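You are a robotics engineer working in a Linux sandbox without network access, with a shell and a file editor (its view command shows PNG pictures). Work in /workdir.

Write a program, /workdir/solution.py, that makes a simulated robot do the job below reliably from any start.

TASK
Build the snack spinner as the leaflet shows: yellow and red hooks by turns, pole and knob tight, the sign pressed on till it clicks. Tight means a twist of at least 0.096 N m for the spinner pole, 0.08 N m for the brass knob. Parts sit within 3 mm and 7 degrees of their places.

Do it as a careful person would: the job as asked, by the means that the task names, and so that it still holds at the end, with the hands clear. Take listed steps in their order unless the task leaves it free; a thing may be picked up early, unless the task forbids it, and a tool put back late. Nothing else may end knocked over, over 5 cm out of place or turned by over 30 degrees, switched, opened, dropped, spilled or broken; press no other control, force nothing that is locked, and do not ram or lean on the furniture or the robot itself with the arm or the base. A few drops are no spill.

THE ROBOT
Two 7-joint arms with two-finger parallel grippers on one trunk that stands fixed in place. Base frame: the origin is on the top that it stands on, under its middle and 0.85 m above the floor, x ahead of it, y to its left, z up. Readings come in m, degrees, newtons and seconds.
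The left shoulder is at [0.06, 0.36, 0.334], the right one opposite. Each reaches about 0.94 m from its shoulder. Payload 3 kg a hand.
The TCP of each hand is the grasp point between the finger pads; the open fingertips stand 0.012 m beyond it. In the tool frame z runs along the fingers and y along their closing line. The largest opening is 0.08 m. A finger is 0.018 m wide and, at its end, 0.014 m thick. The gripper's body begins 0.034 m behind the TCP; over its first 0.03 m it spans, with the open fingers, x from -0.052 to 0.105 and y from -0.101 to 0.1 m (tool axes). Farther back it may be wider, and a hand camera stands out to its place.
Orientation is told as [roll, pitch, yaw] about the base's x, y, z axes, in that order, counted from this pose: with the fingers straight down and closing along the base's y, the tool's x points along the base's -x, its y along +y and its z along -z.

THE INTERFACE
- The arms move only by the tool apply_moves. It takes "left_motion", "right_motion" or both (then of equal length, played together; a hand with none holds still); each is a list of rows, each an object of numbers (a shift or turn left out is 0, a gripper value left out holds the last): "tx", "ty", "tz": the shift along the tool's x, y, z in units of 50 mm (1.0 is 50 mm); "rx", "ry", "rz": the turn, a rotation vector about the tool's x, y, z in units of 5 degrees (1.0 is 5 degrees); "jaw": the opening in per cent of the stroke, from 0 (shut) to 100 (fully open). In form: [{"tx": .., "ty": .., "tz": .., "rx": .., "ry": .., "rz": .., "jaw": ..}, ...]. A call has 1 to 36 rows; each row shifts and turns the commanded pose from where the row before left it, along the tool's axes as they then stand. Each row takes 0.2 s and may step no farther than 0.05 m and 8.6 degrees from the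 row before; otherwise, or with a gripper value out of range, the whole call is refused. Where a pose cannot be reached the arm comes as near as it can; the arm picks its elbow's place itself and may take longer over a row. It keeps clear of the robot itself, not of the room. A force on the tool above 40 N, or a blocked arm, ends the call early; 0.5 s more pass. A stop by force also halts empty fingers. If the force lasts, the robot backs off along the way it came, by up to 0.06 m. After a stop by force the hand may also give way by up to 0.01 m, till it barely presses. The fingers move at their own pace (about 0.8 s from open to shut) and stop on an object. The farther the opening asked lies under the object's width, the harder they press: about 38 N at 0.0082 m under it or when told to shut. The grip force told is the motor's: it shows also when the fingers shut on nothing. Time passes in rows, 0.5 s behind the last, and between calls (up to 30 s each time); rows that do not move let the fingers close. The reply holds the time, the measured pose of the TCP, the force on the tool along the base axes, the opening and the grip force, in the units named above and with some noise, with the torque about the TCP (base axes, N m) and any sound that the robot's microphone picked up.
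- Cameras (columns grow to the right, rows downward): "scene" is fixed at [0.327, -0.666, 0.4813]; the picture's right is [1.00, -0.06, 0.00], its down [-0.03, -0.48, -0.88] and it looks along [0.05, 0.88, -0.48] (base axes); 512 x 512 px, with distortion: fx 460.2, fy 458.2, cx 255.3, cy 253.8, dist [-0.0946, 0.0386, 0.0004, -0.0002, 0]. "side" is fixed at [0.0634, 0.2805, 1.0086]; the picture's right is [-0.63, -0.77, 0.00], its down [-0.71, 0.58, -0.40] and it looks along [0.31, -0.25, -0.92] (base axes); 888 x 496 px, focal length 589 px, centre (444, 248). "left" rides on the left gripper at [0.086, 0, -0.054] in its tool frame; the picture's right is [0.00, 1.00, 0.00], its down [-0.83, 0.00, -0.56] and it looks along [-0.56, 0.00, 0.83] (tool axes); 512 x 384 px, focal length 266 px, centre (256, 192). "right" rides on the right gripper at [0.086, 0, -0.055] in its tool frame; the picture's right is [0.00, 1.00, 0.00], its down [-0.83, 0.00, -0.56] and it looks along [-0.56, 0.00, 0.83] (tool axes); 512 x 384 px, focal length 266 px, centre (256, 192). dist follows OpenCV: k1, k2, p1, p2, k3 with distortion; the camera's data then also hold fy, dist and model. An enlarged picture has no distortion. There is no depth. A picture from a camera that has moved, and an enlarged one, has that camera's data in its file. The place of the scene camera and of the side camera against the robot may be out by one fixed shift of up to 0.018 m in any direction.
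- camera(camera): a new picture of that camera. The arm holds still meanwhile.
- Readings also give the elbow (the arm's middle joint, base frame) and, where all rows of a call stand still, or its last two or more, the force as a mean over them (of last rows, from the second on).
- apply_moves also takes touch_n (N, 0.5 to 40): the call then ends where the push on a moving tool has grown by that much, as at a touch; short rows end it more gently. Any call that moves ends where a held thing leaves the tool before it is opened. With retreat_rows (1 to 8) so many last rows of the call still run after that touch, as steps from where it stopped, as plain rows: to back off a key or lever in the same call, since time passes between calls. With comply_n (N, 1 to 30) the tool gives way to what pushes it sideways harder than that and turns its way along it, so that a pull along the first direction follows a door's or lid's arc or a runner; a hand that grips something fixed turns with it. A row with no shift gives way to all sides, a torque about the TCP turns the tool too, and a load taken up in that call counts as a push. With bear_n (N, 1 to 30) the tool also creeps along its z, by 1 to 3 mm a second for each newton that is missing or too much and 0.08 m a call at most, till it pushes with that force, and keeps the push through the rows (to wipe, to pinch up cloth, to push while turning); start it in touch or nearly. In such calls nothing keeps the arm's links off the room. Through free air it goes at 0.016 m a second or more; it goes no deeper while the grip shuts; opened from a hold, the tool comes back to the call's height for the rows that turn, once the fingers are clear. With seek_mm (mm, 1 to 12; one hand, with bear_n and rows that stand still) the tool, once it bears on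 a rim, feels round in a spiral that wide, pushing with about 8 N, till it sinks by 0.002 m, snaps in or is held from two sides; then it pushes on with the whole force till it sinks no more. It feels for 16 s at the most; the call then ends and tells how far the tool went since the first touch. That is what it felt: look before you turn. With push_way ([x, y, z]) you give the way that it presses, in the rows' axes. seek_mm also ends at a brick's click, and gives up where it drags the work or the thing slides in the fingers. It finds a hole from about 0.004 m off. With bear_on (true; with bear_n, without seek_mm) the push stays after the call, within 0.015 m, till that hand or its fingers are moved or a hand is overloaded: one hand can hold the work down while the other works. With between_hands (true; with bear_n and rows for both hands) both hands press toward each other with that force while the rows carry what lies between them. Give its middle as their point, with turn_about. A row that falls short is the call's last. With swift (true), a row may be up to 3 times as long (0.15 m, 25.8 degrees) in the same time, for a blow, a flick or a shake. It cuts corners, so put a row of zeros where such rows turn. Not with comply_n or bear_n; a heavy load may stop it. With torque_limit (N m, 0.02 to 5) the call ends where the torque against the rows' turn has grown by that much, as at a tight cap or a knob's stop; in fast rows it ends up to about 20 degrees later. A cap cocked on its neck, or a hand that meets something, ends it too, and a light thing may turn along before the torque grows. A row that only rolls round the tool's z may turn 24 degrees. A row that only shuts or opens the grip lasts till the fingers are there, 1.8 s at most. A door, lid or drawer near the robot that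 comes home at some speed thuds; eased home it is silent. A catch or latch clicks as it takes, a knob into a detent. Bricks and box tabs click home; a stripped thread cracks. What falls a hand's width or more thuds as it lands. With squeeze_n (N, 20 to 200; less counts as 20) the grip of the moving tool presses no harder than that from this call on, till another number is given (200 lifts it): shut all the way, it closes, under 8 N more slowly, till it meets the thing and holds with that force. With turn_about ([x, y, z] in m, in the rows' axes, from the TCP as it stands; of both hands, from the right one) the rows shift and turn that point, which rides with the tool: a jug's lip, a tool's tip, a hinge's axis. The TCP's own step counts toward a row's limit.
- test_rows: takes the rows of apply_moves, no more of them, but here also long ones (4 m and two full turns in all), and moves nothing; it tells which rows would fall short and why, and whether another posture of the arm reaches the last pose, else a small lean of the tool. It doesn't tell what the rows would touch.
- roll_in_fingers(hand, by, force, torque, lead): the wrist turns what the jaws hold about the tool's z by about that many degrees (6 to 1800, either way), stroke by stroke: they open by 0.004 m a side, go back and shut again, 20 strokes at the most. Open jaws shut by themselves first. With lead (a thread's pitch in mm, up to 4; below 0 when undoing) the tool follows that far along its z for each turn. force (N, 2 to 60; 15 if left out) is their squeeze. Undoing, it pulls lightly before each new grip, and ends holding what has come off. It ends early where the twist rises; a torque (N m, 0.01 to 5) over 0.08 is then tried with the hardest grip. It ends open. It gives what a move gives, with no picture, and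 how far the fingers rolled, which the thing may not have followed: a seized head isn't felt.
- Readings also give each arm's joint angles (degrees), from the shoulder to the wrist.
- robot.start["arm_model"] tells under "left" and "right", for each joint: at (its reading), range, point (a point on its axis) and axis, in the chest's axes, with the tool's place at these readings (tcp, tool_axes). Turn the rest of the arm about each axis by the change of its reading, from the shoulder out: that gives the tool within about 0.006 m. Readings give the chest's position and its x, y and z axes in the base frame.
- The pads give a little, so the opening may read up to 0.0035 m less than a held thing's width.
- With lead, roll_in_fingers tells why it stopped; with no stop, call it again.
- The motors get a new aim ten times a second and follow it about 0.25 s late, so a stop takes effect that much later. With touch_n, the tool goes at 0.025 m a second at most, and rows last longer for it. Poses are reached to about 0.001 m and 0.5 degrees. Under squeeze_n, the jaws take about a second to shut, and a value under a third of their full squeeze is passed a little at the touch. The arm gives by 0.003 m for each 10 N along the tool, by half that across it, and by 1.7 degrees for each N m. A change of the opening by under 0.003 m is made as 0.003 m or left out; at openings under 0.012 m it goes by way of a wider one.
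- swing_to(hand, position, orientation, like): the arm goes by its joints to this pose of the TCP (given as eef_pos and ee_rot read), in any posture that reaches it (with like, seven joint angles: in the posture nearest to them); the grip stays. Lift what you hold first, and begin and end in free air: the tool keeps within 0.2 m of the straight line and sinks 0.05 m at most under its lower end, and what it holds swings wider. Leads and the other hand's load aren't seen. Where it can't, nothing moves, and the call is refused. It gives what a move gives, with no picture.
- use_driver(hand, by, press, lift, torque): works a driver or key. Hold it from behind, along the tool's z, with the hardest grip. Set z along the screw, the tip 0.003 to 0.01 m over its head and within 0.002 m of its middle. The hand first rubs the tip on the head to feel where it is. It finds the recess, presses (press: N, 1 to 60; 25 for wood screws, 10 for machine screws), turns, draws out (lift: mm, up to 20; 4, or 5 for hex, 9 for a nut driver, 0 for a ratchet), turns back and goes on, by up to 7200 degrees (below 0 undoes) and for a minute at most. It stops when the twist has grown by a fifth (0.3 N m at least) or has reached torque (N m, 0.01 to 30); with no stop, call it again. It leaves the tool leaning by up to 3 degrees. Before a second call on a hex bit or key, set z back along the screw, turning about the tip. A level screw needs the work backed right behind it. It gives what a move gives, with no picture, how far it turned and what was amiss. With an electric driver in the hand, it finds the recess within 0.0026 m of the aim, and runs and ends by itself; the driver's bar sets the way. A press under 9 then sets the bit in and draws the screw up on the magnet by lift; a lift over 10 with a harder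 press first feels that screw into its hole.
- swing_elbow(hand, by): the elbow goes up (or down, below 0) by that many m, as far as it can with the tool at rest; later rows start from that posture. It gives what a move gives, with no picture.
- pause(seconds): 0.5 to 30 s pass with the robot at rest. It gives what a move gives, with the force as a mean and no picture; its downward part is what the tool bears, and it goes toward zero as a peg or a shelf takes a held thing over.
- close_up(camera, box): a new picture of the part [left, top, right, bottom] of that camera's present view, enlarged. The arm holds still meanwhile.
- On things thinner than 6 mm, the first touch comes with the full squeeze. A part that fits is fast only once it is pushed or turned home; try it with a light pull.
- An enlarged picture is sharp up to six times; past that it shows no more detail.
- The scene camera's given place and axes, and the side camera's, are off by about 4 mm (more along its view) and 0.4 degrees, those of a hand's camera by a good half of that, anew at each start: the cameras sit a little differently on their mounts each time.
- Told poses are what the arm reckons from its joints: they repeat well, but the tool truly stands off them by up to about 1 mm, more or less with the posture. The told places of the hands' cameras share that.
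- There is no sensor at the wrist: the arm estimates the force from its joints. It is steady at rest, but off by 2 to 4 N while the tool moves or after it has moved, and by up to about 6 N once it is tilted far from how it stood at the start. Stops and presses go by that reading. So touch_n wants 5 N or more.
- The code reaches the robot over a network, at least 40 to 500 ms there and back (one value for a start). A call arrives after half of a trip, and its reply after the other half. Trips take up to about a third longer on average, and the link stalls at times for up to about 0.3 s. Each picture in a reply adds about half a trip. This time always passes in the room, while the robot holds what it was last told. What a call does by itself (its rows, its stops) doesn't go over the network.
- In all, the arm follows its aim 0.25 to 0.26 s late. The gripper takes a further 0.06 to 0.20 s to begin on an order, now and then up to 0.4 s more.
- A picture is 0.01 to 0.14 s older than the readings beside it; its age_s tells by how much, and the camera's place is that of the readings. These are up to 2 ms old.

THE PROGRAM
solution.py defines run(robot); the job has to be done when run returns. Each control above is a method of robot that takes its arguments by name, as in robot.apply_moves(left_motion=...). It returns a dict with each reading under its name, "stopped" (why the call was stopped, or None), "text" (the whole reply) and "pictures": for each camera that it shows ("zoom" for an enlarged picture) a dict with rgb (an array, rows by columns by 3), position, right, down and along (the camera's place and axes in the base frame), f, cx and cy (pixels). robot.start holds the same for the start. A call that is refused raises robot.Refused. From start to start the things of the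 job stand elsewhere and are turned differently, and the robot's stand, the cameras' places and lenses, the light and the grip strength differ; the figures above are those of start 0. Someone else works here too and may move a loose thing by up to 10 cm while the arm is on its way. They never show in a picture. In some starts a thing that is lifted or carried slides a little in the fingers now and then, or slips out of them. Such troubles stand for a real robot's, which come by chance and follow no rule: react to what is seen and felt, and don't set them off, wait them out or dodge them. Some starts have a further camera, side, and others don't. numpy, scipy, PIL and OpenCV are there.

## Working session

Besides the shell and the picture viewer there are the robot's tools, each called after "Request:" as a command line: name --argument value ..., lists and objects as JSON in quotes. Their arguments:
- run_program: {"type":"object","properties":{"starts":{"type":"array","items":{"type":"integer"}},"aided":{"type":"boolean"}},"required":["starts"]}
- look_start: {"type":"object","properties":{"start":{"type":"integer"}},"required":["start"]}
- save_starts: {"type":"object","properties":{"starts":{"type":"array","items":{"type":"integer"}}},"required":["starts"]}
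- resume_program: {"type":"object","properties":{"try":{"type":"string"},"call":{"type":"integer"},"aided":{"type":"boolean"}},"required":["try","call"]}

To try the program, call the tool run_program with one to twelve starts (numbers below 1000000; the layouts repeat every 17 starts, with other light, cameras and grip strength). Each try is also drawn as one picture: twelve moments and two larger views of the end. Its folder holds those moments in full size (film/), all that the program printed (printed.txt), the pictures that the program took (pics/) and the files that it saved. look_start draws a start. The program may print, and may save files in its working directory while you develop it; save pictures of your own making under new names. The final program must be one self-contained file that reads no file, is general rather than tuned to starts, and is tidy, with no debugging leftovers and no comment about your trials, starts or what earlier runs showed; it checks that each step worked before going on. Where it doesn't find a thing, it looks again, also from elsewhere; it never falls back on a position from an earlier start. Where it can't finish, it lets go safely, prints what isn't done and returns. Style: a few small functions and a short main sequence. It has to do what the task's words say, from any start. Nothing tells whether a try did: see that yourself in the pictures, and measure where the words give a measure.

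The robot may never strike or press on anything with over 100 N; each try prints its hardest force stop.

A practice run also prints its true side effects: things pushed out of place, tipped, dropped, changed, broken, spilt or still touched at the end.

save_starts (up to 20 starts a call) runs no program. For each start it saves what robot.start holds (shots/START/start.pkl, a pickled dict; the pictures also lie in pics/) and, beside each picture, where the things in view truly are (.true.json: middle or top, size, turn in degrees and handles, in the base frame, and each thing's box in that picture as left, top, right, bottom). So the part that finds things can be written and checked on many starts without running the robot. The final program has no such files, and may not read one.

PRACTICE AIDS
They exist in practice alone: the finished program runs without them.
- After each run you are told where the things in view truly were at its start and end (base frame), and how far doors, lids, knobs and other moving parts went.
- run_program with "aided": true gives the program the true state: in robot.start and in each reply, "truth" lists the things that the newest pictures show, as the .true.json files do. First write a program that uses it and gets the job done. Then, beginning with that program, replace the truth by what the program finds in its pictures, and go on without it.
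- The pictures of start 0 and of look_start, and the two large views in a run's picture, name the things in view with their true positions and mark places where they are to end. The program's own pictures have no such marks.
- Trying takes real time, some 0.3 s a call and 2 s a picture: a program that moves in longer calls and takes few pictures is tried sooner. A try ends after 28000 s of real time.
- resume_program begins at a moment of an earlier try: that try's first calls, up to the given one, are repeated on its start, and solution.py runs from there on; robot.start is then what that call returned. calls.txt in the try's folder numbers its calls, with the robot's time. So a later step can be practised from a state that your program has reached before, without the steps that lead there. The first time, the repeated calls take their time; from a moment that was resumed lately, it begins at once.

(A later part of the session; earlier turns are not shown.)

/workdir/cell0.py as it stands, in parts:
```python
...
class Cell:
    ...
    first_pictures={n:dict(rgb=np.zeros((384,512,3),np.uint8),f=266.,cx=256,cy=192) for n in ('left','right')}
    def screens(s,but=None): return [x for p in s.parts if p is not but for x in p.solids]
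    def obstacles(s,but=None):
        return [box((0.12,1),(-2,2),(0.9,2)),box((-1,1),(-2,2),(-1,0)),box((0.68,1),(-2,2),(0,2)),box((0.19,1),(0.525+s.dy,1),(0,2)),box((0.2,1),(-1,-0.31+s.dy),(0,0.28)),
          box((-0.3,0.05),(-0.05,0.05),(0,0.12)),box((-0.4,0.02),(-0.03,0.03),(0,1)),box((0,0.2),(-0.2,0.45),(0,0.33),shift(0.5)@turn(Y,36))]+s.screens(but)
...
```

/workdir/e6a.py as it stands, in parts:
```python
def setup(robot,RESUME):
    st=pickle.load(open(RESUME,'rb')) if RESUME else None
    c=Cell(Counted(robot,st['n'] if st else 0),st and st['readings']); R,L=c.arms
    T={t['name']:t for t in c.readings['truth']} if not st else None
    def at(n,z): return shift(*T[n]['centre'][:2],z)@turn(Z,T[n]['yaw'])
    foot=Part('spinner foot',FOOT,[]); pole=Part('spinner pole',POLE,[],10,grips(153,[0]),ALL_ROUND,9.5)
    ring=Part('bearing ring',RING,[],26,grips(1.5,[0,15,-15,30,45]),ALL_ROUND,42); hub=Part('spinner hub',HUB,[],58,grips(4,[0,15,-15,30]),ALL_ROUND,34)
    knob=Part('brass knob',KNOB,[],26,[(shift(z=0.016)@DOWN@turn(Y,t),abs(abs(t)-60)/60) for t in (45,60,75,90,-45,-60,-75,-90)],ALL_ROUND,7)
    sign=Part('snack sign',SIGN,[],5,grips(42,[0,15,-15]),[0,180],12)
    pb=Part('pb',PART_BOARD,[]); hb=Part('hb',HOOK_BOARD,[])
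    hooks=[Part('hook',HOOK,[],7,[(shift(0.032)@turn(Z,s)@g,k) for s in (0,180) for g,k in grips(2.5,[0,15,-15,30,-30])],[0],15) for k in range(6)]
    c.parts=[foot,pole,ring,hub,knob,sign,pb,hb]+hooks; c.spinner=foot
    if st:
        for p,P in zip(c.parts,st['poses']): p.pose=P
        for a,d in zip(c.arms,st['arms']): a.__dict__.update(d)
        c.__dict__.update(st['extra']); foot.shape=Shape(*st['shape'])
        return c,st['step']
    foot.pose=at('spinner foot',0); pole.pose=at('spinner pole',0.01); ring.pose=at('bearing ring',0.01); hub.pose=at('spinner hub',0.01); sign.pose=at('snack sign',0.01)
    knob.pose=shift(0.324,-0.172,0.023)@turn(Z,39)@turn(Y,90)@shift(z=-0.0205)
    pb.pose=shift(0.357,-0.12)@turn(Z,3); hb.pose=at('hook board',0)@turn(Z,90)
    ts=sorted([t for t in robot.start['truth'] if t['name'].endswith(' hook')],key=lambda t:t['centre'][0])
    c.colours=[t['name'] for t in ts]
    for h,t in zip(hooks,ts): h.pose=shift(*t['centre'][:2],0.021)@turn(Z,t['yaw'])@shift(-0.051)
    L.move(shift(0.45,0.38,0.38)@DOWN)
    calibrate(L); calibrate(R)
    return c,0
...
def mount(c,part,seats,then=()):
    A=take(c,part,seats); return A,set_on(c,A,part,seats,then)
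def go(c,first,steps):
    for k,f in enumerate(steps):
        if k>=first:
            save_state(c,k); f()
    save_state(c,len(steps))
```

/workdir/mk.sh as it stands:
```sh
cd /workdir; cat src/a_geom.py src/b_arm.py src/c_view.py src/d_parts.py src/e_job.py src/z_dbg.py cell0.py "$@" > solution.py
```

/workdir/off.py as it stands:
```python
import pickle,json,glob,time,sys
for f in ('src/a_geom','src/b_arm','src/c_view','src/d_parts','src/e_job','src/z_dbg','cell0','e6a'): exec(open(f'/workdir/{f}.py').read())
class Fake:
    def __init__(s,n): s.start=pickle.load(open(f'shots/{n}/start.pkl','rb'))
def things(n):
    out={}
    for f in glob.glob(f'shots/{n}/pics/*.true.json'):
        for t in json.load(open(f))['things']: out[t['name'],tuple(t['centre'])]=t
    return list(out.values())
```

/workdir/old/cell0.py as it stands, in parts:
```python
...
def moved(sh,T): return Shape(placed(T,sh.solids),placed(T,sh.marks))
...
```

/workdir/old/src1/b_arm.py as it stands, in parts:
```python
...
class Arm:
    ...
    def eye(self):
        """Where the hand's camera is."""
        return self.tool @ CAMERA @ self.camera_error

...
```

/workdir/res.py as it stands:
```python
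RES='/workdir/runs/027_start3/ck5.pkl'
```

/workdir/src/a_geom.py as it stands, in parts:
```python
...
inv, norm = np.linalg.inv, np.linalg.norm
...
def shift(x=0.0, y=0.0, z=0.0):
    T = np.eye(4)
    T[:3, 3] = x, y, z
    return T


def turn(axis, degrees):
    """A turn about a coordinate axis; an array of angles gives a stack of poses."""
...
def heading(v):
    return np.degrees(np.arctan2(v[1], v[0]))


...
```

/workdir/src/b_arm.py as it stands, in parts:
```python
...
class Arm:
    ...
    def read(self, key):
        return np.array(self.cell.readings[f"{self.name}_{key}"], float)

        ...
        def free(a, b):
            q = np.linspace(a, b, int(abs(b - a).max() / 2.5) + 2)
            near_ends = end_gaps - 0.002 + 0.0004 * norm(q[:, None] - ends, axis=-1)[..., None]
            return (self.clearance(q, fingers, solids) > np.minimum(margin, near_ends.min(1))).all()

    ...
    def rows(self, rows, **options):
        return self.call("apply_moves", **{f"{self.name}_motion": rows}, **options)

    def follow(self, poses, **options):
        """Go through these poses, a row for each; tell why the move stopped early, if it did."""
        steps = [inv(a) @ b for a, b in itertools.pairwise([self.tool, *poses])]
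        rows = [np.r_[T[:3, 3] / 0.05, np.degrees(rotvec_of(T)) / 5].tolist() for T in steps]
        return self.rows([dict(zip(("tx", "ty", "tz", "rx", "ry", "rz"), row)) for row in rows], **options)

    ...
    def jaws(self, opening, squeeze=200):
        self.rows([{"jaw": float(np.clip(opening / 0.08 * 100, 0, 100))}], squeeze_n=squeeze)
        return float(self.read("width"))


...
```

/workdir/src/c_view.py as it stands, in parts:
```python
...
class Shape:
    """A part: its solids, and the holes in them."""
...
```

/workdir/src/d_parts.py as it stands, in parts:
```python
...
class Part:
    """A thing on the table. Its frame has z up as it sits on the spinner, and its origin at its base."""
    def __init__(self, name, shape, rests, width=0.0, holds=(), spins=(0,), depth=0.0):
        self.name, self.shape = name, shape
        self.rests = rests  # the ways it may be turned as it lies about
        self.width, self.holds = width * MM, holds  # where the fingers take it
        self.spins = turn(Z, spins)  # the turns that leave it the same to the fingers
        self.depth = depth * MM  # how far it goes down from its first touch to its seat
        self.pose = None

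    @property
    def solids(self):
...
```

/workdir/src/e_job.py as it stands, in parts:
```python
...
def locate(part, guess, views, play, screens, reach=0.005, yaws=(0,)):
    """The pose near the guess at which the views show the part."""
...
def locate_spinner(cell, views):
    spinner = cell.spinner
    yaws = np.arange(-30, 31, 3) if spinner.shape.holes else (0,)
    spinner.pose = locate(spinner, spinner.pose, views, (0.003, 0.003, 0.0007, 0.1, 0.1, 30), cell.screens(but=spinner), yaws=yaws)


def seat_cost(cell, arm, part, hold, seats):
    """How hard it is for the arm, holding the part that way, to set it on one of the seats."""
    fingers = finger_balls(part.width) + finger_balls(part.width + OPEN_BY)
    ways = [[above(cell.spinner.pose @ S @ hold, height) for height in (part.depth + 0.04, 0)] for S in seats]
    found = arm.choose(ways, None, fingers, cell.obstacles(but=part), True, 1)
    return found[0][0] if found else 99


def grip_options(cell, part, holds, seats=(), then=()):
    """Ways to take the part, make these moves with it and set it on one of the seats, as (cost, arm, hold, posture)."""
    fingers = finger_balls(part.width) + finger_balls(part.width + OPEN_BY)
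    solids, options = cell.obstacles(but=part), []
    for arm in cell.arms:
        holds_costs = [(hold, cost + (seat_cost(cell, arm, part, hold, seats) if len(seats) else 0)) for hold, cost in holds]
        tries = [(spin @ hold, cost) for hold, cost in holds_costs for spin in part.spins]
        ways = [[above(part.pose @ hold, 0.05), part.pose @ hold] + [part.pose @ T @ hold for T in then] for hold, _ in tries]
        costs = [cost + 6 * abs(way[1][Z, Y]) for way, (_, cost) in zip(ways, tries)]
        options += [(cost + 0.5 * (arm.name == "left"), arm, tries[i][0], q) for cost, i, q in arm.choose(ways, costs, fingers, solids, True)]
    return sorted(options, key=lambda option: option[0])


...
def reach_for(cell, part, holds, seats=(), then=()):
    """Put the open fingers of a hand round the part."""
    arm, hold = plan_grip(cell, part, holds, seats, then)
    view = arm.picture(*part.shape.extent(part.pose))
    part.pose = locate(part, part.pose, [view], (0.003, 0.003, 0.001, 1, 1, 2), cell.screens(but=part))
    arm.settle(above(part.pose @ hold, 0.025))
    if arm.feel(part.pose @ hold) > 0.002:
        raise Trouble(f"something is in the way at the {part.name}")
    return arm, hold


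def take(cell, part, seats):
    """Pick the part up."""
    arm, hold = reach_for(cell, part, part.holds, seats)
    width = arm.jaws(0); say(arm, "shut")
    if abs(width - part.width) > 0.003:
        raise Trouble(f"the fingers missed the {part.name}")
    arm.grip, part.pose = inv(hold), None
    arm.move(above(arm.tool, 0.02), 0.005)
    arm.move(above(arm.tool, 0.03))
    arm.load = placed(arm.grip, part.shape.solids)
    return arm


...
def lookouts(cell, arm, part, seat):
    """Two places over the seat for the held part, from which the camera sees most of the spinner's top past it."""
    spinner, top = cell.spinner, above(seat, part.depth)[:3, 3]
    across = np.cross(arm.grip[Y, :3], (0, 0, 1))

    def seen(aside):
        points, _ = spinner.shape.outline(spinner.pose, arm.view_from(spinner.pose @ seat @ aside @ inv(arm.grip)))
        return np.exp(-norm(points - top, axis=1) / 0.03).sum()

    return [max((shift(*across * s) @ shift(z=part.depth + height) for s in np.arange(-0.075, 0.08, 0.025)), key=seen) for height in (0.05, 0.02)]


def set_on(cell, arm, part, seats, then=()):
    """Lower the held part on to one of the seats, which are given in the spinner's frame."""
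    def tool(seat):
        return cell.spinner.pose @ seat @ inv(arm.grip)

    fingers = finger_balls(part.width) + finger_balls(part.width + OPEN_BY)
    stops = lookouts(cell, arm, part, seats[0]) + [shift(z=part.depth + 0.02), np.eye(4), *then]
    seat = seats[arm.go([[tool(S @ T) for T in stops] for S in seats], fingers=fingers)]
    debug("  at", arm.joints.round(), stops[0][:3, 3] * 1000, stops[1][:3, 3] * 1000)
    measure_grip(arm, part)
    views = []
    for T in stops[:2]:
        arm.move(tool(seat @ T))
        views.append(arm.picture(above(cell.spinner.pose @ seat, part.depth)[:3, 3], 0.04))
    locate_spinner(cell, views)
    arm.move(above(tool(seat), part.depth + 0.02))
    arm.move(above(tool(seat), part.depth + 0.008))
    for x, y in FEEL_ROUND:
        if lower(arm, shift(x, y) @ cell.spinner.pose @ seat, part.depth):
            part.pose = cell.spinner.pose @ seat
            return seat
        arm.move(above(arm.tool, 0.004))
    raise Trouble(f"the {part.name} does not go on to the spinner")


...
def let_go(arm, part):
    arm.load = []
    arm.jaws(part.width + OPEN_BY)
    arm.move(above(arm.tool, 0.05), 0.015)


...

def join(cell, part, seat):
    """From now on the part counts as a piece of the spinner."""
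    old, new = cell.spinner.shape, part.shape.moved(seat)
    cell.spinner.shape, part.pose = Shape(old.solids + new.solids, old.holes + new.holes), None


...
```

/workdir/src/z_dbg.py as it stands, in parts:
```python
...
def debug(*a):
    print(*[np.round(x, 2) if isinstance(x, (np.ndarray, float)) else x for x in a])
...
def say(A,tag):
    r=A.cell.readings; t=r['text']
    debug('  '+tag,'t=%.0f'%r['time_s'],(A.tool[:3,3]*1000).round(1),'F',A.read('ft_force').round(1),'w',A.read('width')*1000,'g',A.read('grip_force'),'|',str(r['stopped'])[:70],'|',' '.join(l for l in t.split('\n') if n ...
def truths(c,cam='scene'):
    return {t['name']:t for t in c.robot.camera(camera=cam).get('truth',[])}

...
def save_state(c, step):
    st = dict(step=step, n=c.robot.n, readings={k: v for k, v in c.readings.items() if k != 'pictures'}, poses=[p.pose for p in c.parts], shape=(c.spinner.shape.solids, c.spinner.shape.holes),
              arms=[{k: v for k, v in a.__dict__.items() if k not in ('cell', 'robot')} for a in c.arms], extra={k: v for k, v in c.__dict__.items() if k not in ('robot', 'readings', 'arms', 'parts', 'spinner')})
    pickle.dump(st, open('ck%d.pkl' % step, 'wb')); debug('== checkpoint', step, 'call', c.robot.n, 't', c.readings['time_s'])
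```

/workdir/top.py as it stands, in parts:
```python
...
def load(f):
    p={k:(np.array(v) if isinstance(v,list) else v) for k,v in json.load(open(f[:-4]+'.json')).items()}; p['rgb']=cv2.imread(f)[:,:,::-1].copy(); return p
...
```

```bash
cd /workdir && python3 - <<'E'
s=open('src/d_parts.py').read()
s=s.replace('''        self.pose = None

''','''        self.base, self.place = None, None  # what it sits on, if it moves with that, and its pose there

    @property
    def pose(self):
        return self.place if self.base is None else self.base.pose @ self.place

    @pose.setter
    def pose(self, T):
        self.place = T if self.base is None else inv(self.base.pose) @ T

''')
open('src/d_parts.py','w').write(s)
s=open('src/e_job.py').read()
s=s.replace('''    spinner = cell.spinner
    yaws = np.arange(-30, 31, 3) if spinner.shape.holes else (0,)
    spinner.pose = locate(spinner, spinner.pose, views, (0.003, 0.003, 0.0007, 0.1, 0.1, 30), cell.screens(but=spinner), yaws=yaws)
''','''    spinner = cell.built()
    yaws = np.arange(-30, 31, 3) if spinner.shape.holes else (0,)
    cell.spinner.pose = locate(spinner, spinner.pose, views, (0.003, 0.003, 0.0007, 0.1, 0.1, 30), [], yaws=yaws)
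''')
s=s.replace("spinner, top = cell.spinner, above","spinner, top = cell.built(), above")
s=s.replace("cell.obstacles(but=part), True, 1)","cell.obstacles(cell.hooks + [part]), True, 1)")
s=s.replace("solids, options = cell.obstacles(but=part), []","solids, options = cell.obstacles(cell.hooks if part in cell.hooks else [part]), []").replace("cell.screens(but=part)","cell.screens([part])")
s=s.replace("arm.grip, part.pose = inv(hold), None","arm.grip, part.base, part.place = inv(hold), None, None")
s=s.replace("part.pose = cell.spinner.pose @ seat\n","part.base, part.place = cell.spinner, seat\n")
a=s.index('def join(');
s=s[:a]+'''def guide(cell, hooks, moves):
    """Straddle one of the hooks with the fingers and lead it, with what it sits in, through these moves."""
    def then(hook):
        return inv(hook.pose) @ moves[[len(moves) // 2, -1]] @ hook.pose

    hook = min(hooks, key=lambda hook: least_cost(grip_options(cell, hook, hook.holds, then=then(hook))))
    arm, _ = reach_for(cell, hook, hook.holds, then=then(hook))
    arm.jaws(hook.width + 0.004)
    stopped = arm.follow(moves @ arm.tool); say(arm, "guided")
    hook.base.pose = moves[-1] @ hook.base.pose
    let_go(arm, hook)


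def least_cost(options):
    return options[0][0] if options else 99


def slide_board(cell, hook):
    """Where the hook is too close to the robot for a hand, slide the board a little away from it."""
    board, costs = hook.base, {}
    home = board.pose
    for distance in np.arange(0, 0.041, 0.01):
        board.pose = shift(distance) @ home
        costs[distance] = least_cost(grip_options(cell, hook, hook.holds)) + 40 * distance + 2 * (distance > 0)
    board.pose, distance = home, min(costs, key=costs.get); debug("slide", costs)
    if distance:
        guide(cell, [h for h in cell.hooks if h.base is board], np.array([shift(x) for x in np.linspace(0, distance, 11)[1:]]))


def turn_hub(cell, hook, holes):
    """Turn the hub until one of these holes is where a hand can put the hook in."""
    hung = [h for h in cell.hooks if h.base is cell.spinner]
    costs = [least_cost(grip_options(cell, hook, hook.holds, [hole_seat(k / 2)])) for k in range(12)]
    steps = min((costs[(2 * k + n) % 12] + 0.3 * abs(n) + 0.7 * (n != 0), n) for k in holes for n in range(-6, 7) if hung or not n)[1]; debug("hub", np.array(costs), holes, steps)
    while steps:
        n = np.clip(steps, -2, 2)
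        guide(cell, hung, cell.spinner.pose @ turn(Z, np.linspace(0, 30 * n, 13)[1:]) @ inv(cell.spinner.pose))
        steps -= n


def hole_seat(k):
    return turn(Z, 60 * k) @ shift(0.019, 0, 0.202)
'''
open('src/e_job.py','w').write(s)
s=open('cell0.py').read()
s=s.replace("def screens(s,but=None): return [x for p in s.parts if p is not but for x in p.solids]","""def built(s):
        sh=[s.spinner.shape]+[p.shape.moved(p.place) for p in s.parts if p.base is s.spinner]
        P=Part('spinner',Shape(sum((x.solids for x in sh),[]),sum((x.holes for x in sh),[])),[]); P.pose=s.spinner.pose; return P
    def screens(s,but=()): return [x for p in s.parts if p not in but for x in p.solids]""").replace("def obstacles(s,but=None)","def obstacles(s,but=())")
open('cell0.py','w').write(s)
s=open('src/z_dbg.py').read()
s=s.replace("poses=[p.pose for p in c.parts], shape=(c.spinner.shape.solids, c.spinner.shape.holes),","poses=[(p.base and c.parts.index(p.base), p.place) for p in c.parts],").replace("'spinner')","'spinner', 'hooks')")
open('src/z_dbg.py','w').write(s)
s=open('e6a.py').read()
s=s.replace("c.spinner=foot","c.spinner=foot; c.hooks=hooks").replace("p.pose=P","p.base,p.place=None if P[0] is None else c.parts[P[0]],P[1]").replace("; foot.shape=Shape(*st['shape'])","").replace("for h,t in zip(hooks,ts): h.pose=","for h,t in zip(hooks,ts): h.base=hb; h.pose=")
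open('e6a.py','w').write(s)
import pickle,numpy as np
st=pickle.load(open('runs/027_start3/ck5.pkl','rb')); P=st['poses']
def z(v): T=np.eye(4); T[2,3]=v; return T
st['poses']=[(None,P[0]),(0,z(.022)),(0,z(.172)),(0,z(.18)),(0,z(.2036)),(None,P[5]),(None,P[6]),(None,P[7])]+[(7,np.linalg.inv(P[7])@h) for h in P[8:]]
pickle.dump(st,open('ck5.pkl','wb'))
E
cat > e6c.py <<'E'
def run(robot):
    c,first=setup(robot,RES)
    foot,pole,ring,hub,knob,sign,pb,hb,*hooks=c.parts
    if not hasattr(c,'free'): c.free=[0,1,2,3,4,5]
    def put(p,seats):
        A,S=mount(c,p,seats); let_go(A,p); return S
    def hk(i):
        ks=[k for k in c.free if k%2==(c.colours[i][0]=='r')]
        slide_board(c,hooks[i]); turn_hub(c,hooks[i],ks)
        seats=[hole_seat(k) for k in ks]
        S=put(hooks[i],seats); k=ks[[s is S for s in seats].index(True)]; c.free.remove(k)
        t=truths(c); debug('  hub',t['spinner hub']['yaw'],heading(foot.pose[:3,0]),k)
    def sg():
        seats=[turn(Z,60*k)@shift(z=0.2328) for k in range(6)]
        A=take(c,sign,seats)
        try: set_on(c,A,sign,seats)
        except Trouble as t: debug(t)
        for n in (10,15,20,25,30):
            A.rows([{}]*5,bear_n=n); say(A,'bear %d'%n); debug((A.tool@A.grip)[:3,3]*1000)
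        let_go(A,sign)
    go(c,first,[None]*5+[lambda i=i:hk(i) for i in (0,1,4,2,3,5)]+[sg])
E
echo "RES='/workdir/ck5.pkl'" > res.py; sh mk.sh e6a.py res.py e6c.py
cat > t.py <<'E'
exec(open('off.py').read())
c,_=setup(Fake(3),'ck5.pkl'); R,L=c.arms
foot,pole,ring,hub,knob,sign,pb,hb,*hooks=c.parts
def guide(c,hs,mv): hs[0].base.pose=mv[-1]@hs[0].base.pose
t=time.time(); slide_board(c,hooks[0]); print(time.time()-t)
for h in hooks: turn_hub(c,h,[0,2,4]); print(time.time()-t)
E
python3 t.py | sed 's/np.float64//g'
```

```text
slide {(0.0): (99.0), (0.01): (101.4), (0.02): (101.8), (0.03): (5.597269774132623), (0.04): (5.690865177347183)}
0.2804715633392334
hub [3.77 3.96 3.75 3.69 3.58 3.5  3.69 3.79 3.85 3.75 3.73 3.74] [0, 2, 4] 0
1.5473079681396484
hub [3.18 3.48 3.26 3.2  3.09 3.02 3.21 3.31 3.37 3.27 3.14 3.14] [0, 2, 4] 0
2.847139835357666
hub [2.5  2.54 2.53 2.65 3.04 3.94 4.13 4.23 4.22 3.15 2.76 2.53] [0, 2, 4] 0
4.118514537811279
hub [2.14 2.18 2.17 2.3  2.68 3.53 3.91 4.   3.54 2.8  2.4  2.18] [0, 2, 4] 0
5.302213191986084
hub [2.59 2.59 2.68 2.83 3.11 3.43 4.26 4.44 3.56 3.09 2.88 2.69] [0, 2, 4] 0
6.417648792266846
hub [99 99 99 99 99 99 99 99 99 99 99 99] [0, 2, 4] 0
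7.284087657928467
```

```bash
cd /workdir && ls && wc -l src/*.py *.py && cat mk.sh && cat src/a_geom.py src/b_arm.py
```

```text
base.py
cal.py
cell0.py
ck5.pkl
dims.py
e1.py
e2.py
e3.py
e4.py
e5.py
e6a.py
e6b.py
e6c.py
e7.py
err.pkl
fing.py
kin.py
last.sh
logs.py
mk.sh
mont.py
off.py
old
pics
res.py
runs
shots
solution.py
src
start0
t.py
tools_sum.py
top.py
    94 src/a_geom.py
   319 src/b_arm.py
   199 src/c_view.py
    53 src/d_parts.py
   229 src/e_job.py
    33 src/z_dbg.py
    66 base.py
    24 cal.py
    26 cell0.py
    35 dims.py
    27 e1.py
    34 e2.py
    36 e3.py
    29 e4.py
    14 e5.py
    34 e6a.py
    12 e6b.py
    21 e6c.py
    24 e7.py
    37 fing.py
    40 kin.py
    15 logs.py
    13 mont.py
     9 off.py
     1 res.py
  1009 solution.py
     6 t.py
    12 tools_sum.py
    19 top.py
  2470 total
cd /workdir; cat src/a_geom.py src/b_arm.py src/c_view.py src/d_parts.py src/e_job.py src/z_dbg.py cell0.py "$@" > solution.py
import itertools

import cv2
import numpy as np
from scipy.spatial.transform import Rotation

inv, norm = np.linalg.inv, np.linalg.norm
X, Y, Z = 0, 1, 2
MM = 0.001
RANDOM = np.random.default_rng(0)


class Trouble(Exception):
    """A step did not work out."""


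# ---------------------------------------------------------------- poses and solids

def shift(x=0.0, y=0.0, z=0.0):
    T = np.eye(4)
    T[:3, 3] = x, y, z
    return T


def turn(axis, degrees):
    """A turn about a coordinate axis; an array of angles gives a stack of poses."""
    a = np.radians(degrees)
    i, j = (axis + 1) % 3, (axis + 2) % 3
    T = np.zeros(np.shape(a) + (4, 4)) + np.eye(4)
    T[..., i, i] = T[..., j, j] = np.cos(a)
    T[..., j, i], T[..., i, j] = np.sin(a), -np.sin(a)
    return T


def pose(position, rotvec=(0, 0, 0)):
    T = shift(*position)
    T[:3, :3] = Rotation.from_rotvec(rotvec).as_matrix()
    return T


def rotvec_of(T):
    return Rotation.from_matrix(T[:3, :3]).as_rotvec()


def carry(T, points):
    """Points moved by a pose, or by each of a stack of poses."""
    return np.asarray(points) @ np.swapaxes(T[..., :3, :3], -1, -2) + T[..., None, :3, 3]


def unit(v):
    return v / (norm(v, axis=-1, keepdims=True) + 1e-12)


def heading(v):
    return np.degrees(np.arctan2(v[1], v[0]))


def angle_between(a, b):
    return np.degrees(np.arccos(np.clip(unit(a) @ unit(b), -1, 1)))


def box(xs, ys, zs, at=np.eye(4)):
    low, high = np.array([xs, ys, zs], float).T
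    return at @ shift(*(low + high) / 2), (high - low) / 2, False


def bar(xs, ys, zs, at=np.eye(4)):
    """A box given in millimetres."""
    return box(*np.array([xs, ys, zs]) * MM, at)


def rod(radius, z0, z1, at=np.eye(4)):
    """A cylinder along z, given in millimetres."""
    return at @ shift(z=(z0 + z1) / 2 * MM), np.array([radius, radius, (z1 - z0) / 2]) * MM, True


def placed(T, solids):
    return [(T @ at, half, is_round) for at, half, is_round in solids]


def gaps_to(balls, solids):
    """The gap between a set of balls (x, y, z, radius) and each of the solids."""
    at, half, is_round = map(np.array, zip(*solids))
    back = inv(at)[:, :3].astype(np.float32)
    centres = balls[..., :3].astype(np.float32)
    x, y, z = (abs(centres @ back[:, k, :3].T + back[:, k, 3]) for k in (X, Y, Z))
    sides = [p - h for p, h in zip((np.where(is_round, np.hypot(x, y), x), y, z), half.T.astype(np.float32))]
    sides[Y] = np.where(is_round, sides[X], sides[Y])
    x, y, z = (np.maximum(side, 0) for side in sides)
    outside = np.sqrt(x * x + y * y * ~is_round + z * z)
    return (outside + np.minimum(np.maximum.reduce(sides), 0) - balls[..., 3:]).min(-2)


DOWN = turn(Y, 180)  # the tool with its fingers straight down


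# ---------------------------------------------------------------- the arms

UPPER_ARM, FOREARM, WRIST = np.array([[0.0825, 0, 0.316], [-0.0825, 0, 0.384], [-0.088, 0, 0.207]])
CAMERA = shift(0.086, 0, -0.0545) @ turn(Y, -34.15) @ turn(Z, 90)  # x right, y down, z ahead

# Balls (x, y, z, radius) that wrap each link, with some room to spare.
COLUMN_BALLS = [(0, 0, z, 0.094) for z in np.linspace(-0.33, -0.05, 8)] + [(0, 0.06, 0, 0.08), (0, -0.06, 0, 0.08)]
UPPER_BALLS = [(0, 0, 0.08, 0.08), (0, 0, 0.16, 0.075), (0.03, 0, 0.24, 0.075),
               (0.0825, 0.05, 0.316, 0.075), (0.0825, -0.05, 0.316, 0.075)]
FORE_BALLS = [(-0.07, 0, 0.07, 0.075), (-0.0825, 0, 0.14, 0.075), (-0.0825, 0, 0.22, 0.085), (-0.0825, 0, 0.3, 0.085)]
WRIST_BALLS = [(0, 0.04, 0, 0.065), (0, -0.04, 0, 0.065), (-0.088, 0, -0.03, 0.06)]
HAND_BALLS = ([(0, y, z, 0.026) for y in np.linspace(-0.082, 0.082, 9) for z in (-0.055, -0.083)]
              + [(-0.039, 0, z, 0.022) for z in (-0.06, -0.08)] + [(0.09, 0, -0.071, 0.026), (0.055, 0, -0.085, 0.015)]
              + [(0, 0, z, 0.052) for z in (-0.14, -0.18, -0.22)] + [(0.05, 0.05, -0.125, 0.03), (0.05, -0.05, -0.125, 0.03)])


LOW_THINGS = box((0, 1), (-1, 1), (0, 0.035))  # whatever may lie on the table


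def finger_balls(opening):
    tips = [(x, s * (opening / 2 + y), 0.009, 0.003) for s in (-1, 1) for x in (-0.006, 0.006) for y in (0.003, 0.011)]
    return tips + [(0, s * (opening / 2 + y), z, r) for s in (-1, 1) for y, z, r in ((0.007, 0, 0.01), (0.016, -0.02, 0.014))]


def hand_solids(opening):
    """The fingers and the palm, as far as they may hide things from a camera."""
    solids = [box((-0.021, 0.021), (-0.102, 0.102), (-0.1, -0.034))]
    for side in turn(Z, [0, 180]) @ shift(y=opening / 2):
        solids += [box((-0.0095, 0.0095), (0, 0.0145), (-0.007, 0.0125), side),
                   box((-0.011, 0.011), (0.006, 0.027), (-0.035, -0.006), side)]
    return solids


def balls_around(solids):
    """Balls strung along the longest side of each solid."""
    balls = []
    for at, half, _ in solids:
        long, radius = half.argmax(), np.sort(half)[1]
        reach = half[long] - radius
        for s in np.linspace(-reach, reach, int(2 * reach / 0.02) + 2):
            balls.append((*(at[:3, 3] + s * at[:3, long]), radius))
    return balls


def moved_balls(T, balls):
    balls = np.asarray(balls, float)
    centres = carry(T, balls[:, :3])
    return np.concatenate([centres, np.broadcast_to(balls[:, 3:], centres.shape[:-1] + (1,))], -1)


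def ball_gap(a, b):
    """Least gap between two sets of balls, for each posture."""
    squares = (a[..., :, None, :3] ** 2).sum(-1) + (b[..., None, :, :3] ** 2).sum(-1) - 2 * a[..., :3] @ np.swapaxes(b[..., :3], -1, -2)
    return (np.sqrt(abs(squares)) - a[..., :, None, 3] - b[..., None, :, 3]).min((-1, -2))


def crowding(gaps, wanted):
    """A cost for gaps that are narrower than wanted; it is prohibitive where there is no gap."""
    return (np.maximum(0, 1 - gaps / wanted) ** 2).sum(-1) + 99 * (gaps.min(-1) <= 0)


class Arm:
    """One arm: its readings, kinematics, path planning and camera."""

    def __init__(self, cell, name):
        model = cell.readings["arm_model"][name]
        self.cell, self.robot, self.name = cell, cell.robot, name
        self.base = shift(*np.add(model["point"][0], cell.readings["chest position"]))
        self.sign = np.sign(model["axis"][0][2])
        self.low, self.high = np.array(model["range"], float).T
        self.camera_error = np.eye(4)
        self.load = []  # the solids that the hand carries, in the tool frame

    def read(self, key):
        return np.array(self.cell.readings[f"{self.name}_{key}"], float)

    @property
    def joints(self):
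        return self.read("joint angles")

    @property
    def tool(self):
        roll, pitch, yaw = self.read("ee_rot")
        return shift(*self.read("eef_pos")) @ turn(Z, yaw) @ turn(Y, pitch) @ turn(X, roll) @ DOWN

    @property
    def other(self):
        return next(arm for arm in self.cell.arms if arm is not self)

    def links(self, q):
        """Poses of the upper arm, the forearm, the wrist and the tool."""
        a, b, c, d, e, f, g = np.moveaxis(q, -1, 0)
        upper = self.base @ turn(Z, self.sign * a) @ turn(Y, b) @ turn(Z, self.sign * c)
        fore = upper @ shift(*UPPER_ARM) @ turn(Y, d)
        wrist = fore @ shift(*FOREARM) @ turn(Z, self.sign * e) @ turn(Y, f)
        return upper, fore, wrist, wrist @ shift(*WRIST) @ turn(Z, self.sign * g)

    def postures(self, tool, step=8.0):
        """All postures that put the tool there, one for every few degrees of the last joint."""
        q7 = np.tile(np.arange(self.low[6], self.high[6], step), 2)
        wrist = inv(self.base) @ tool @ turn(Z, -self.sign * q7) @ shift(*-WRIST)
        span, a, b = wrist[:, :3, 3], norm(UPPER_ARM), norm(FOREARM)
        with np.errstate(invalid="ignore"):
            q4 = np.degrees(np.arccos(((span ** 2).sum(1) - a * a - b * b) / (2 * a * b))) + angle_between(UPPER_ARM, FOREARM)
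            in_fore = turn(Y, -q4)[:, :3, :3] @ UPPER_ARM + FOREARM
            in_wrist = np.einsum("nij,ni->nj", wrist[:, :3, :3], span)
            q5 = np.degrees(np.arcsin(-in_wrist[:, 1] / in_fore[:, 0]))
        q5[len(q5) // 2:] = 180 - q5[len(q5) // 2:]
        q6 = np.degrees(np.arctan2(in_fore[:, 0] * np.cos(np.radians(q5)), in_fore[:, 2]) - np.arctan2(in_wrist[:, 0], in_wrist[:, 2]))
        upper = wrist @ turn(Y, -q6) @ turn(Z, -q5) @ turn(Y, -q4)
        q1, q3 = np.degrees([np.arctan2(upper[:, 1, 2], upper[:, 0, 2]), np.arctan2(upper[:, 2, 1], -upper[:, 2, 0])])
        q2 = np.degrees(np.arccos(np.clip(upper[:, 2, 2], -1, 1)))
        q = np.c_[self.sign * q1, q2, self.sign * q3, q4, self.sign * q5, q6, q7]
        q = np.r_[q, q * [1, -1, 1, 1, 1, 1, 1] + [180, 0, 180, 0, 0, 0, 0]]
        middle = (self.low + self.high) / 2
        q = (q - middle + 180) % 360 - 180 + middle
        return q[self.slack(q) > 4]

    def slack(self, q):
        """Degrees left to the nearest joint limit."""
        return np.minimum(q - self.low, self.high - q).min(-1)

    def balls(self, q, fingers):
        upper, fore, wrist, tool = self.links(q)
        column = self.base @ turn(Z, self.sign * q[..., 0])
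        return [moved_balls(T, b) for T, b in ((column, COLUMN_BALLS), (upper, UPPER_BALLS), (fore, FORE_BALLS),
                                               (wrist, WRIST_BALLS), (tool, HAND_BALLS + fingers))]

    def fingers(self):
        """Balls that wrap the fingers and what they carry."""
        return finger_balls(self.read("width")) + balls_around(self.load)

    def clearance(self, q, fingers, solids, alone=False):
        """How far these postures keep from each solid, from the arm itself and from the other arm."""
        column, upper, fore, wrist, hand = self.balls(q, fingers)
        moving = np.concatenate([upper, fore, wrist, hand], -2)
        other = self.other.balls(self.other.joints, self.other.fingers())
        gaps = [ball_gap(hand, np.concatenate([column, upper], -2)) - 0.01, ball_gap(wrist, column) + 0.01,
                ball_gap(hand, fore[..., :3, :]) + 0.02, ball_gap(moving, other[0] if alone else np.concatenate(other)) - 0.01]
        return np.concatenate([gaps_to(moving, solids), np.stack(gaps, -1)], -1)

    def ease(self, q):
        """A cost that is low for an open posture with the elbow up."""
        elbow = self.links(q)[1][..., :3, 3]
        return (3 * (0.66 - elbow[..., 2]) + 0.6 * np.maximum(0, 1 - self.slack(q) / 20) + (q[..., 4] / 120) ** 2
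                + (q[..., 2] / 150) ** 2 + (q[..., 0] / 200) ** 2 + ((q[..., 6] - (self.low[6] + self.high[6]) / 2) / 300) ** 2)

    def choose(self, ways, costs=None, fingers=None, solids=None, alone=False, enough=3):
        """The ways that the arm can follow, best first, each as (cost, index, first posture).

        A way is a list of tool poses with short straight moves between them.
        """
        fingers, solids = fingers or self.fingers(), solids or self.cell.obstacles()
        costs = np.zeros(len(ways)) if costs is None else np.array(costs, float)
        hand_costs = np.zeros(len(ways))
        for i, way in enumerate(ways):
            steps = np.array([way[0]] + [T for a, b in itertools.pairwise(way) for T in list(between(a, b, 3))[1:]])
            hand_gaps = gaps_to(moved_balls(steps, HAND_BALLS), solids).min(0)
            finger_gaps = gaps_to(moved_balls(steps, fingers), solids).min(0)
            hand_costs[i] = crowding(hand_gaps - 0.003, 0.03) + crowding(finger_gaps, 0.008)
        costs, found = costs + hand_costs, []
        for i in np.argsort(costs, kind="stable"):
            if costs[i] > 50 or (len(found) >= enough and costs[i] + 1 > sorted(found)[enough - 1][0]):
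                break
            q = self.postures(ways[i][0])
            first = q = q[np.argsort(self.ease(q))[:14]]
            cost = np.zeros(len(q))
            for k, tool in enumerate(ways[i] if len(q) else ()):
                if k:
                    ahead = np.r_[self.postures(tool), [q[0] + 360]]
                    apart = abs(ahead[None] - q[:, None]).max(-1)
                    q, cost = ahead[apart.argmin(1)], cost + 99 * (apart.min(1) > 40)
                gaps = self.clearance(q, [], solids, alone)
                cost = np.maximum(cost, self.ease(q) + crowding(gaps, 0.03))
            cost += costs[i] + norm(first - self.joints, axis=1) / 600
            if len(cost) and cost.min() < 50:
                found.append((cost.min(), i, first[cost.argmin()]))
        return sorted(found, key=lambda f: f[0])

    def route(self, goal):
        """Postures that lead to the goal through free air: two random trees, joined and shortened."""
        fingers, solids = self.fingers(), self.cell.obstacles() + [LOW_THINGS]
        ends = np.array([self.joints, goal])
        end_gaps = self.clearance(ends, fingers, solids)

        def free(a, b):
            q = np.linspace(a, b, int(abs(b - a).max() / 2.5) + 2)
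            near_ends = end_gaps - 0.002 + 0.0004 * norm(q[:, None] - ends, axis=-1)[..., None]
            return (self.clearance(q, fingers, solids) > np.minimum(margin, near_ends.min(1))).all()

        trees, margin = [[[ends[0]]], [[goal]]], 0.025
        path = list(ends) if free(*ends) else None
        for k in range(1200):
            if path:
                break
            margin = max(0.01, 0.025 - k / 20000)
            mine, theirs = trees[k % 2], trees[1 - k % 2]
            aim = ends[0] + RANDOM.random() * (goal - ends[0]) + RANDOM.normal(0, 15 + k / 20, 7)
            aim = np.clip(aim, self.low + 6, self.high - 6)
            branch = min(mine, key=lambda b: norm(b[-1] - aim))
            aim = branch[-1] + (aim - branch[-1]) * min(1, RANDOM.uniform(10, 60) / norm(aim - branch[-1]))
            if free(branch[-1], aim):
                mine.append(branch + [aim])
                meet = min(theirs, key=lambda b: norm(b[-1] - aim))
                if free(aim, meet[-1]):
                    path = (mine[-1] + meet[::-1])[::-1 if k % 2 else 1]
        if not path:
            return None
        short = [0]
        while short[-1] < len(path) - 1:
            short.append(next(j for j in range(len(path) - 1, short[-1], -1) if j == short[-1] + 1 or free(path[short[-1]], path[j])))
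        return [q for a, b in itertools.pairwise(short)
                for q in np.linspace(path[a], path[b], int(abs(path[b] - path[a])[:6].max() / 50) + 2)[1:]]

    def call(self, control, **arguments):
        self.cell.readings.update(getattr(self.robot, control)(**arguments))
        return self.cell.readings["stopped"]

    def swing(self, goal):
        """Go to a posture through free air; tell whether the arm got there."""
        for _ in range(3):
            path = self.route(goal)
            if path is None:
                return False
            if all(self.hop(q) for q in path):
                return True
        return False

    def hop(self, q):
        """Go to a nearby posture by the joints or, where the robot declines that, by rows."""
        T = self.links(q)[3]
        angles = Rotation.from_matrix((T @ DOWN)[:3, :3]).as_euler("xyz", degrees=True)
        try:
            stopped = self.call("swing_to", hand=self.name, position=T[:3, 3].tolist(), orientation=angles.tolist(), like=q.tolist())
        except self.robot.Refused as e:
            debug("refused", self.name, self.joints.round(), q.round())
            if abs(q - self.joints).max() > 25:
                return self.hop((q + self.joints) / 2) and self.hop(q)
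            stopped = self.follow(self.links(np.linspace(self.joints, q, 17)[1:])[3])
            debug("  rows", self.joints.round(), (self.tool - T)[:3, 3] * 1000, stopped)
        if stopped:
            raise Trouble(f"the {self.name} arm was stopped on its way: {stopped}")
        return abs(self.joints - q).max() < 20 and norm((self.tool - T)[:3, 3]) < 0.01

    def go(self, ways, costs=None, **limits):
        """Swing to the start of the best of these ways and tell which it was."""
        for _, i, q in self.choose(ways, costs, **limits)[:4]:
            if self.swing(q):
                return i
        raise Trouble(f"the {self.name} arm finds no way to where it is needed")

    def rows(self, rows, **options):
        return self.call("apply_moves", **{f"{self.name}_motion": rows}, **options)

    def follow(self, poses, **options):
        """Go through these poses, a row for each; tell why the move stopped early, if it did."""
        steps = [inv(a) @ b for a, b in itertools.pairwise([self.tool, *poses])]
        rows = [np.r_[T[:3, 3] / 0.05, np.degrees(rotvec_of(T)) / 5].tolist() for T in steps]
        return self.rows([dict(zip(("tx", "ty", "tz", "rx", "ry", "rz"), row)) for row in rows], **options)

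    def move(self, tool, step=0.03, **options):
        """Go straight to a pose, by rows of at most that step."""
        change = inv(self.tool) @ tool
        count = min(36, int(max(norm(change[:3, 3]) / step, norm(rotvec_of(change)) / 0.12)) + 1)
        return self.follow(list(between(self.tool, tool, count))[1:], **options)

    def settle(self, tool):
        """Go to a pose in free air and take out what the arm falls short by."""
        for _ in range(4):
            error = inv(self.tool) @ tool
            if norm(error[:3, 3]) < 0.00025 and norm(rotvec_of(error)) < 0.003:
                break
            if self.move(tool):
                raise Trouble(f"the {self.name} hand was stopped: {self.cell.readings['stopped']}")

    def feel(self, tool, force=6):
        """Go slowly to a pose, but stop at a touch; tell how far the tool is short of it."""
        for _ in range(4):
            before = self.tool
            if not self.move(tool, 0.003, touch_n=force) or norm((self.tool - before)[:3, 3]) < 0.0015:
                break
        return norm((tool - self.tool)[:3, 3])

    def roll(self, degrees, lead=0.0):
        """Turn about the tool's z, following a thread of that lead."""
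        count = int(abs(degrees) / 15) + 1
        if self.rows([{"rz": degrees / count / 5, "tz": degrees / count / 360 * lead / 0.05}] * count):
            raise Trouble(f"the {self.name} hand was stopped: {self.cell.readings['stopped']}")

    def view_from(self, tool):
        """What the hand's camera would take in with the tool at that pose."""
        sample = self.cell.first_pictures[self.name]
        screens = placed(tool, hand_solids(self.read("width")) + self.load)
        return View(sample, tool @ CAMERA @ self.camera_error, screens)

    def picture(self, point=None, radius=None, with_load=True):
        """A picture from the hand's camera; with a point, enlarged so that it just shows that radius round it."""
        if point is None:
            reply = self.robot.camera(camera=self.name)
        else:
            whole = self.view_from(self.tool)
            half = whole.size / 2 * np.clip(whole.f * radius / carry(inv(whole.eye), [point])[0, Z] / (whole.size[1] / 2), 1 / 6, 1)
            corner = np.clip(whole.project(point) - half, 0, whole.size - 2 * half).astype(int)
            reply = self.robot.close_up(camera=self.name, box=[int(v) for v in (*corner, *(corner + 2 * half))])
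        picture = next(iter(reply["pictures"].values()))
        screens = [s for arm in self.cell.arms for s in placed(arm.tool, hand_solids(arm.read("width")) + arm.load * with_load)]
        return View(picture, told_eye(picture) @ self.camera_error, screens)

    def jaws(self, opening, squeeze=200):
        self.rows([{"jaw": float(np.clip(opening / 0.08 * 100, 0, 100))}], squeeze_n=squeeze)
        return float(self.read("width"))


def between(a, b, count):
    """Evenly spaced poses from a to b, both included."""
    change = inv(a) @ b
    return (a @ pose(change[:3, 3] * s, rotvec_of(change) * s) for s in np.linspace(0, 1, count + 1))
```

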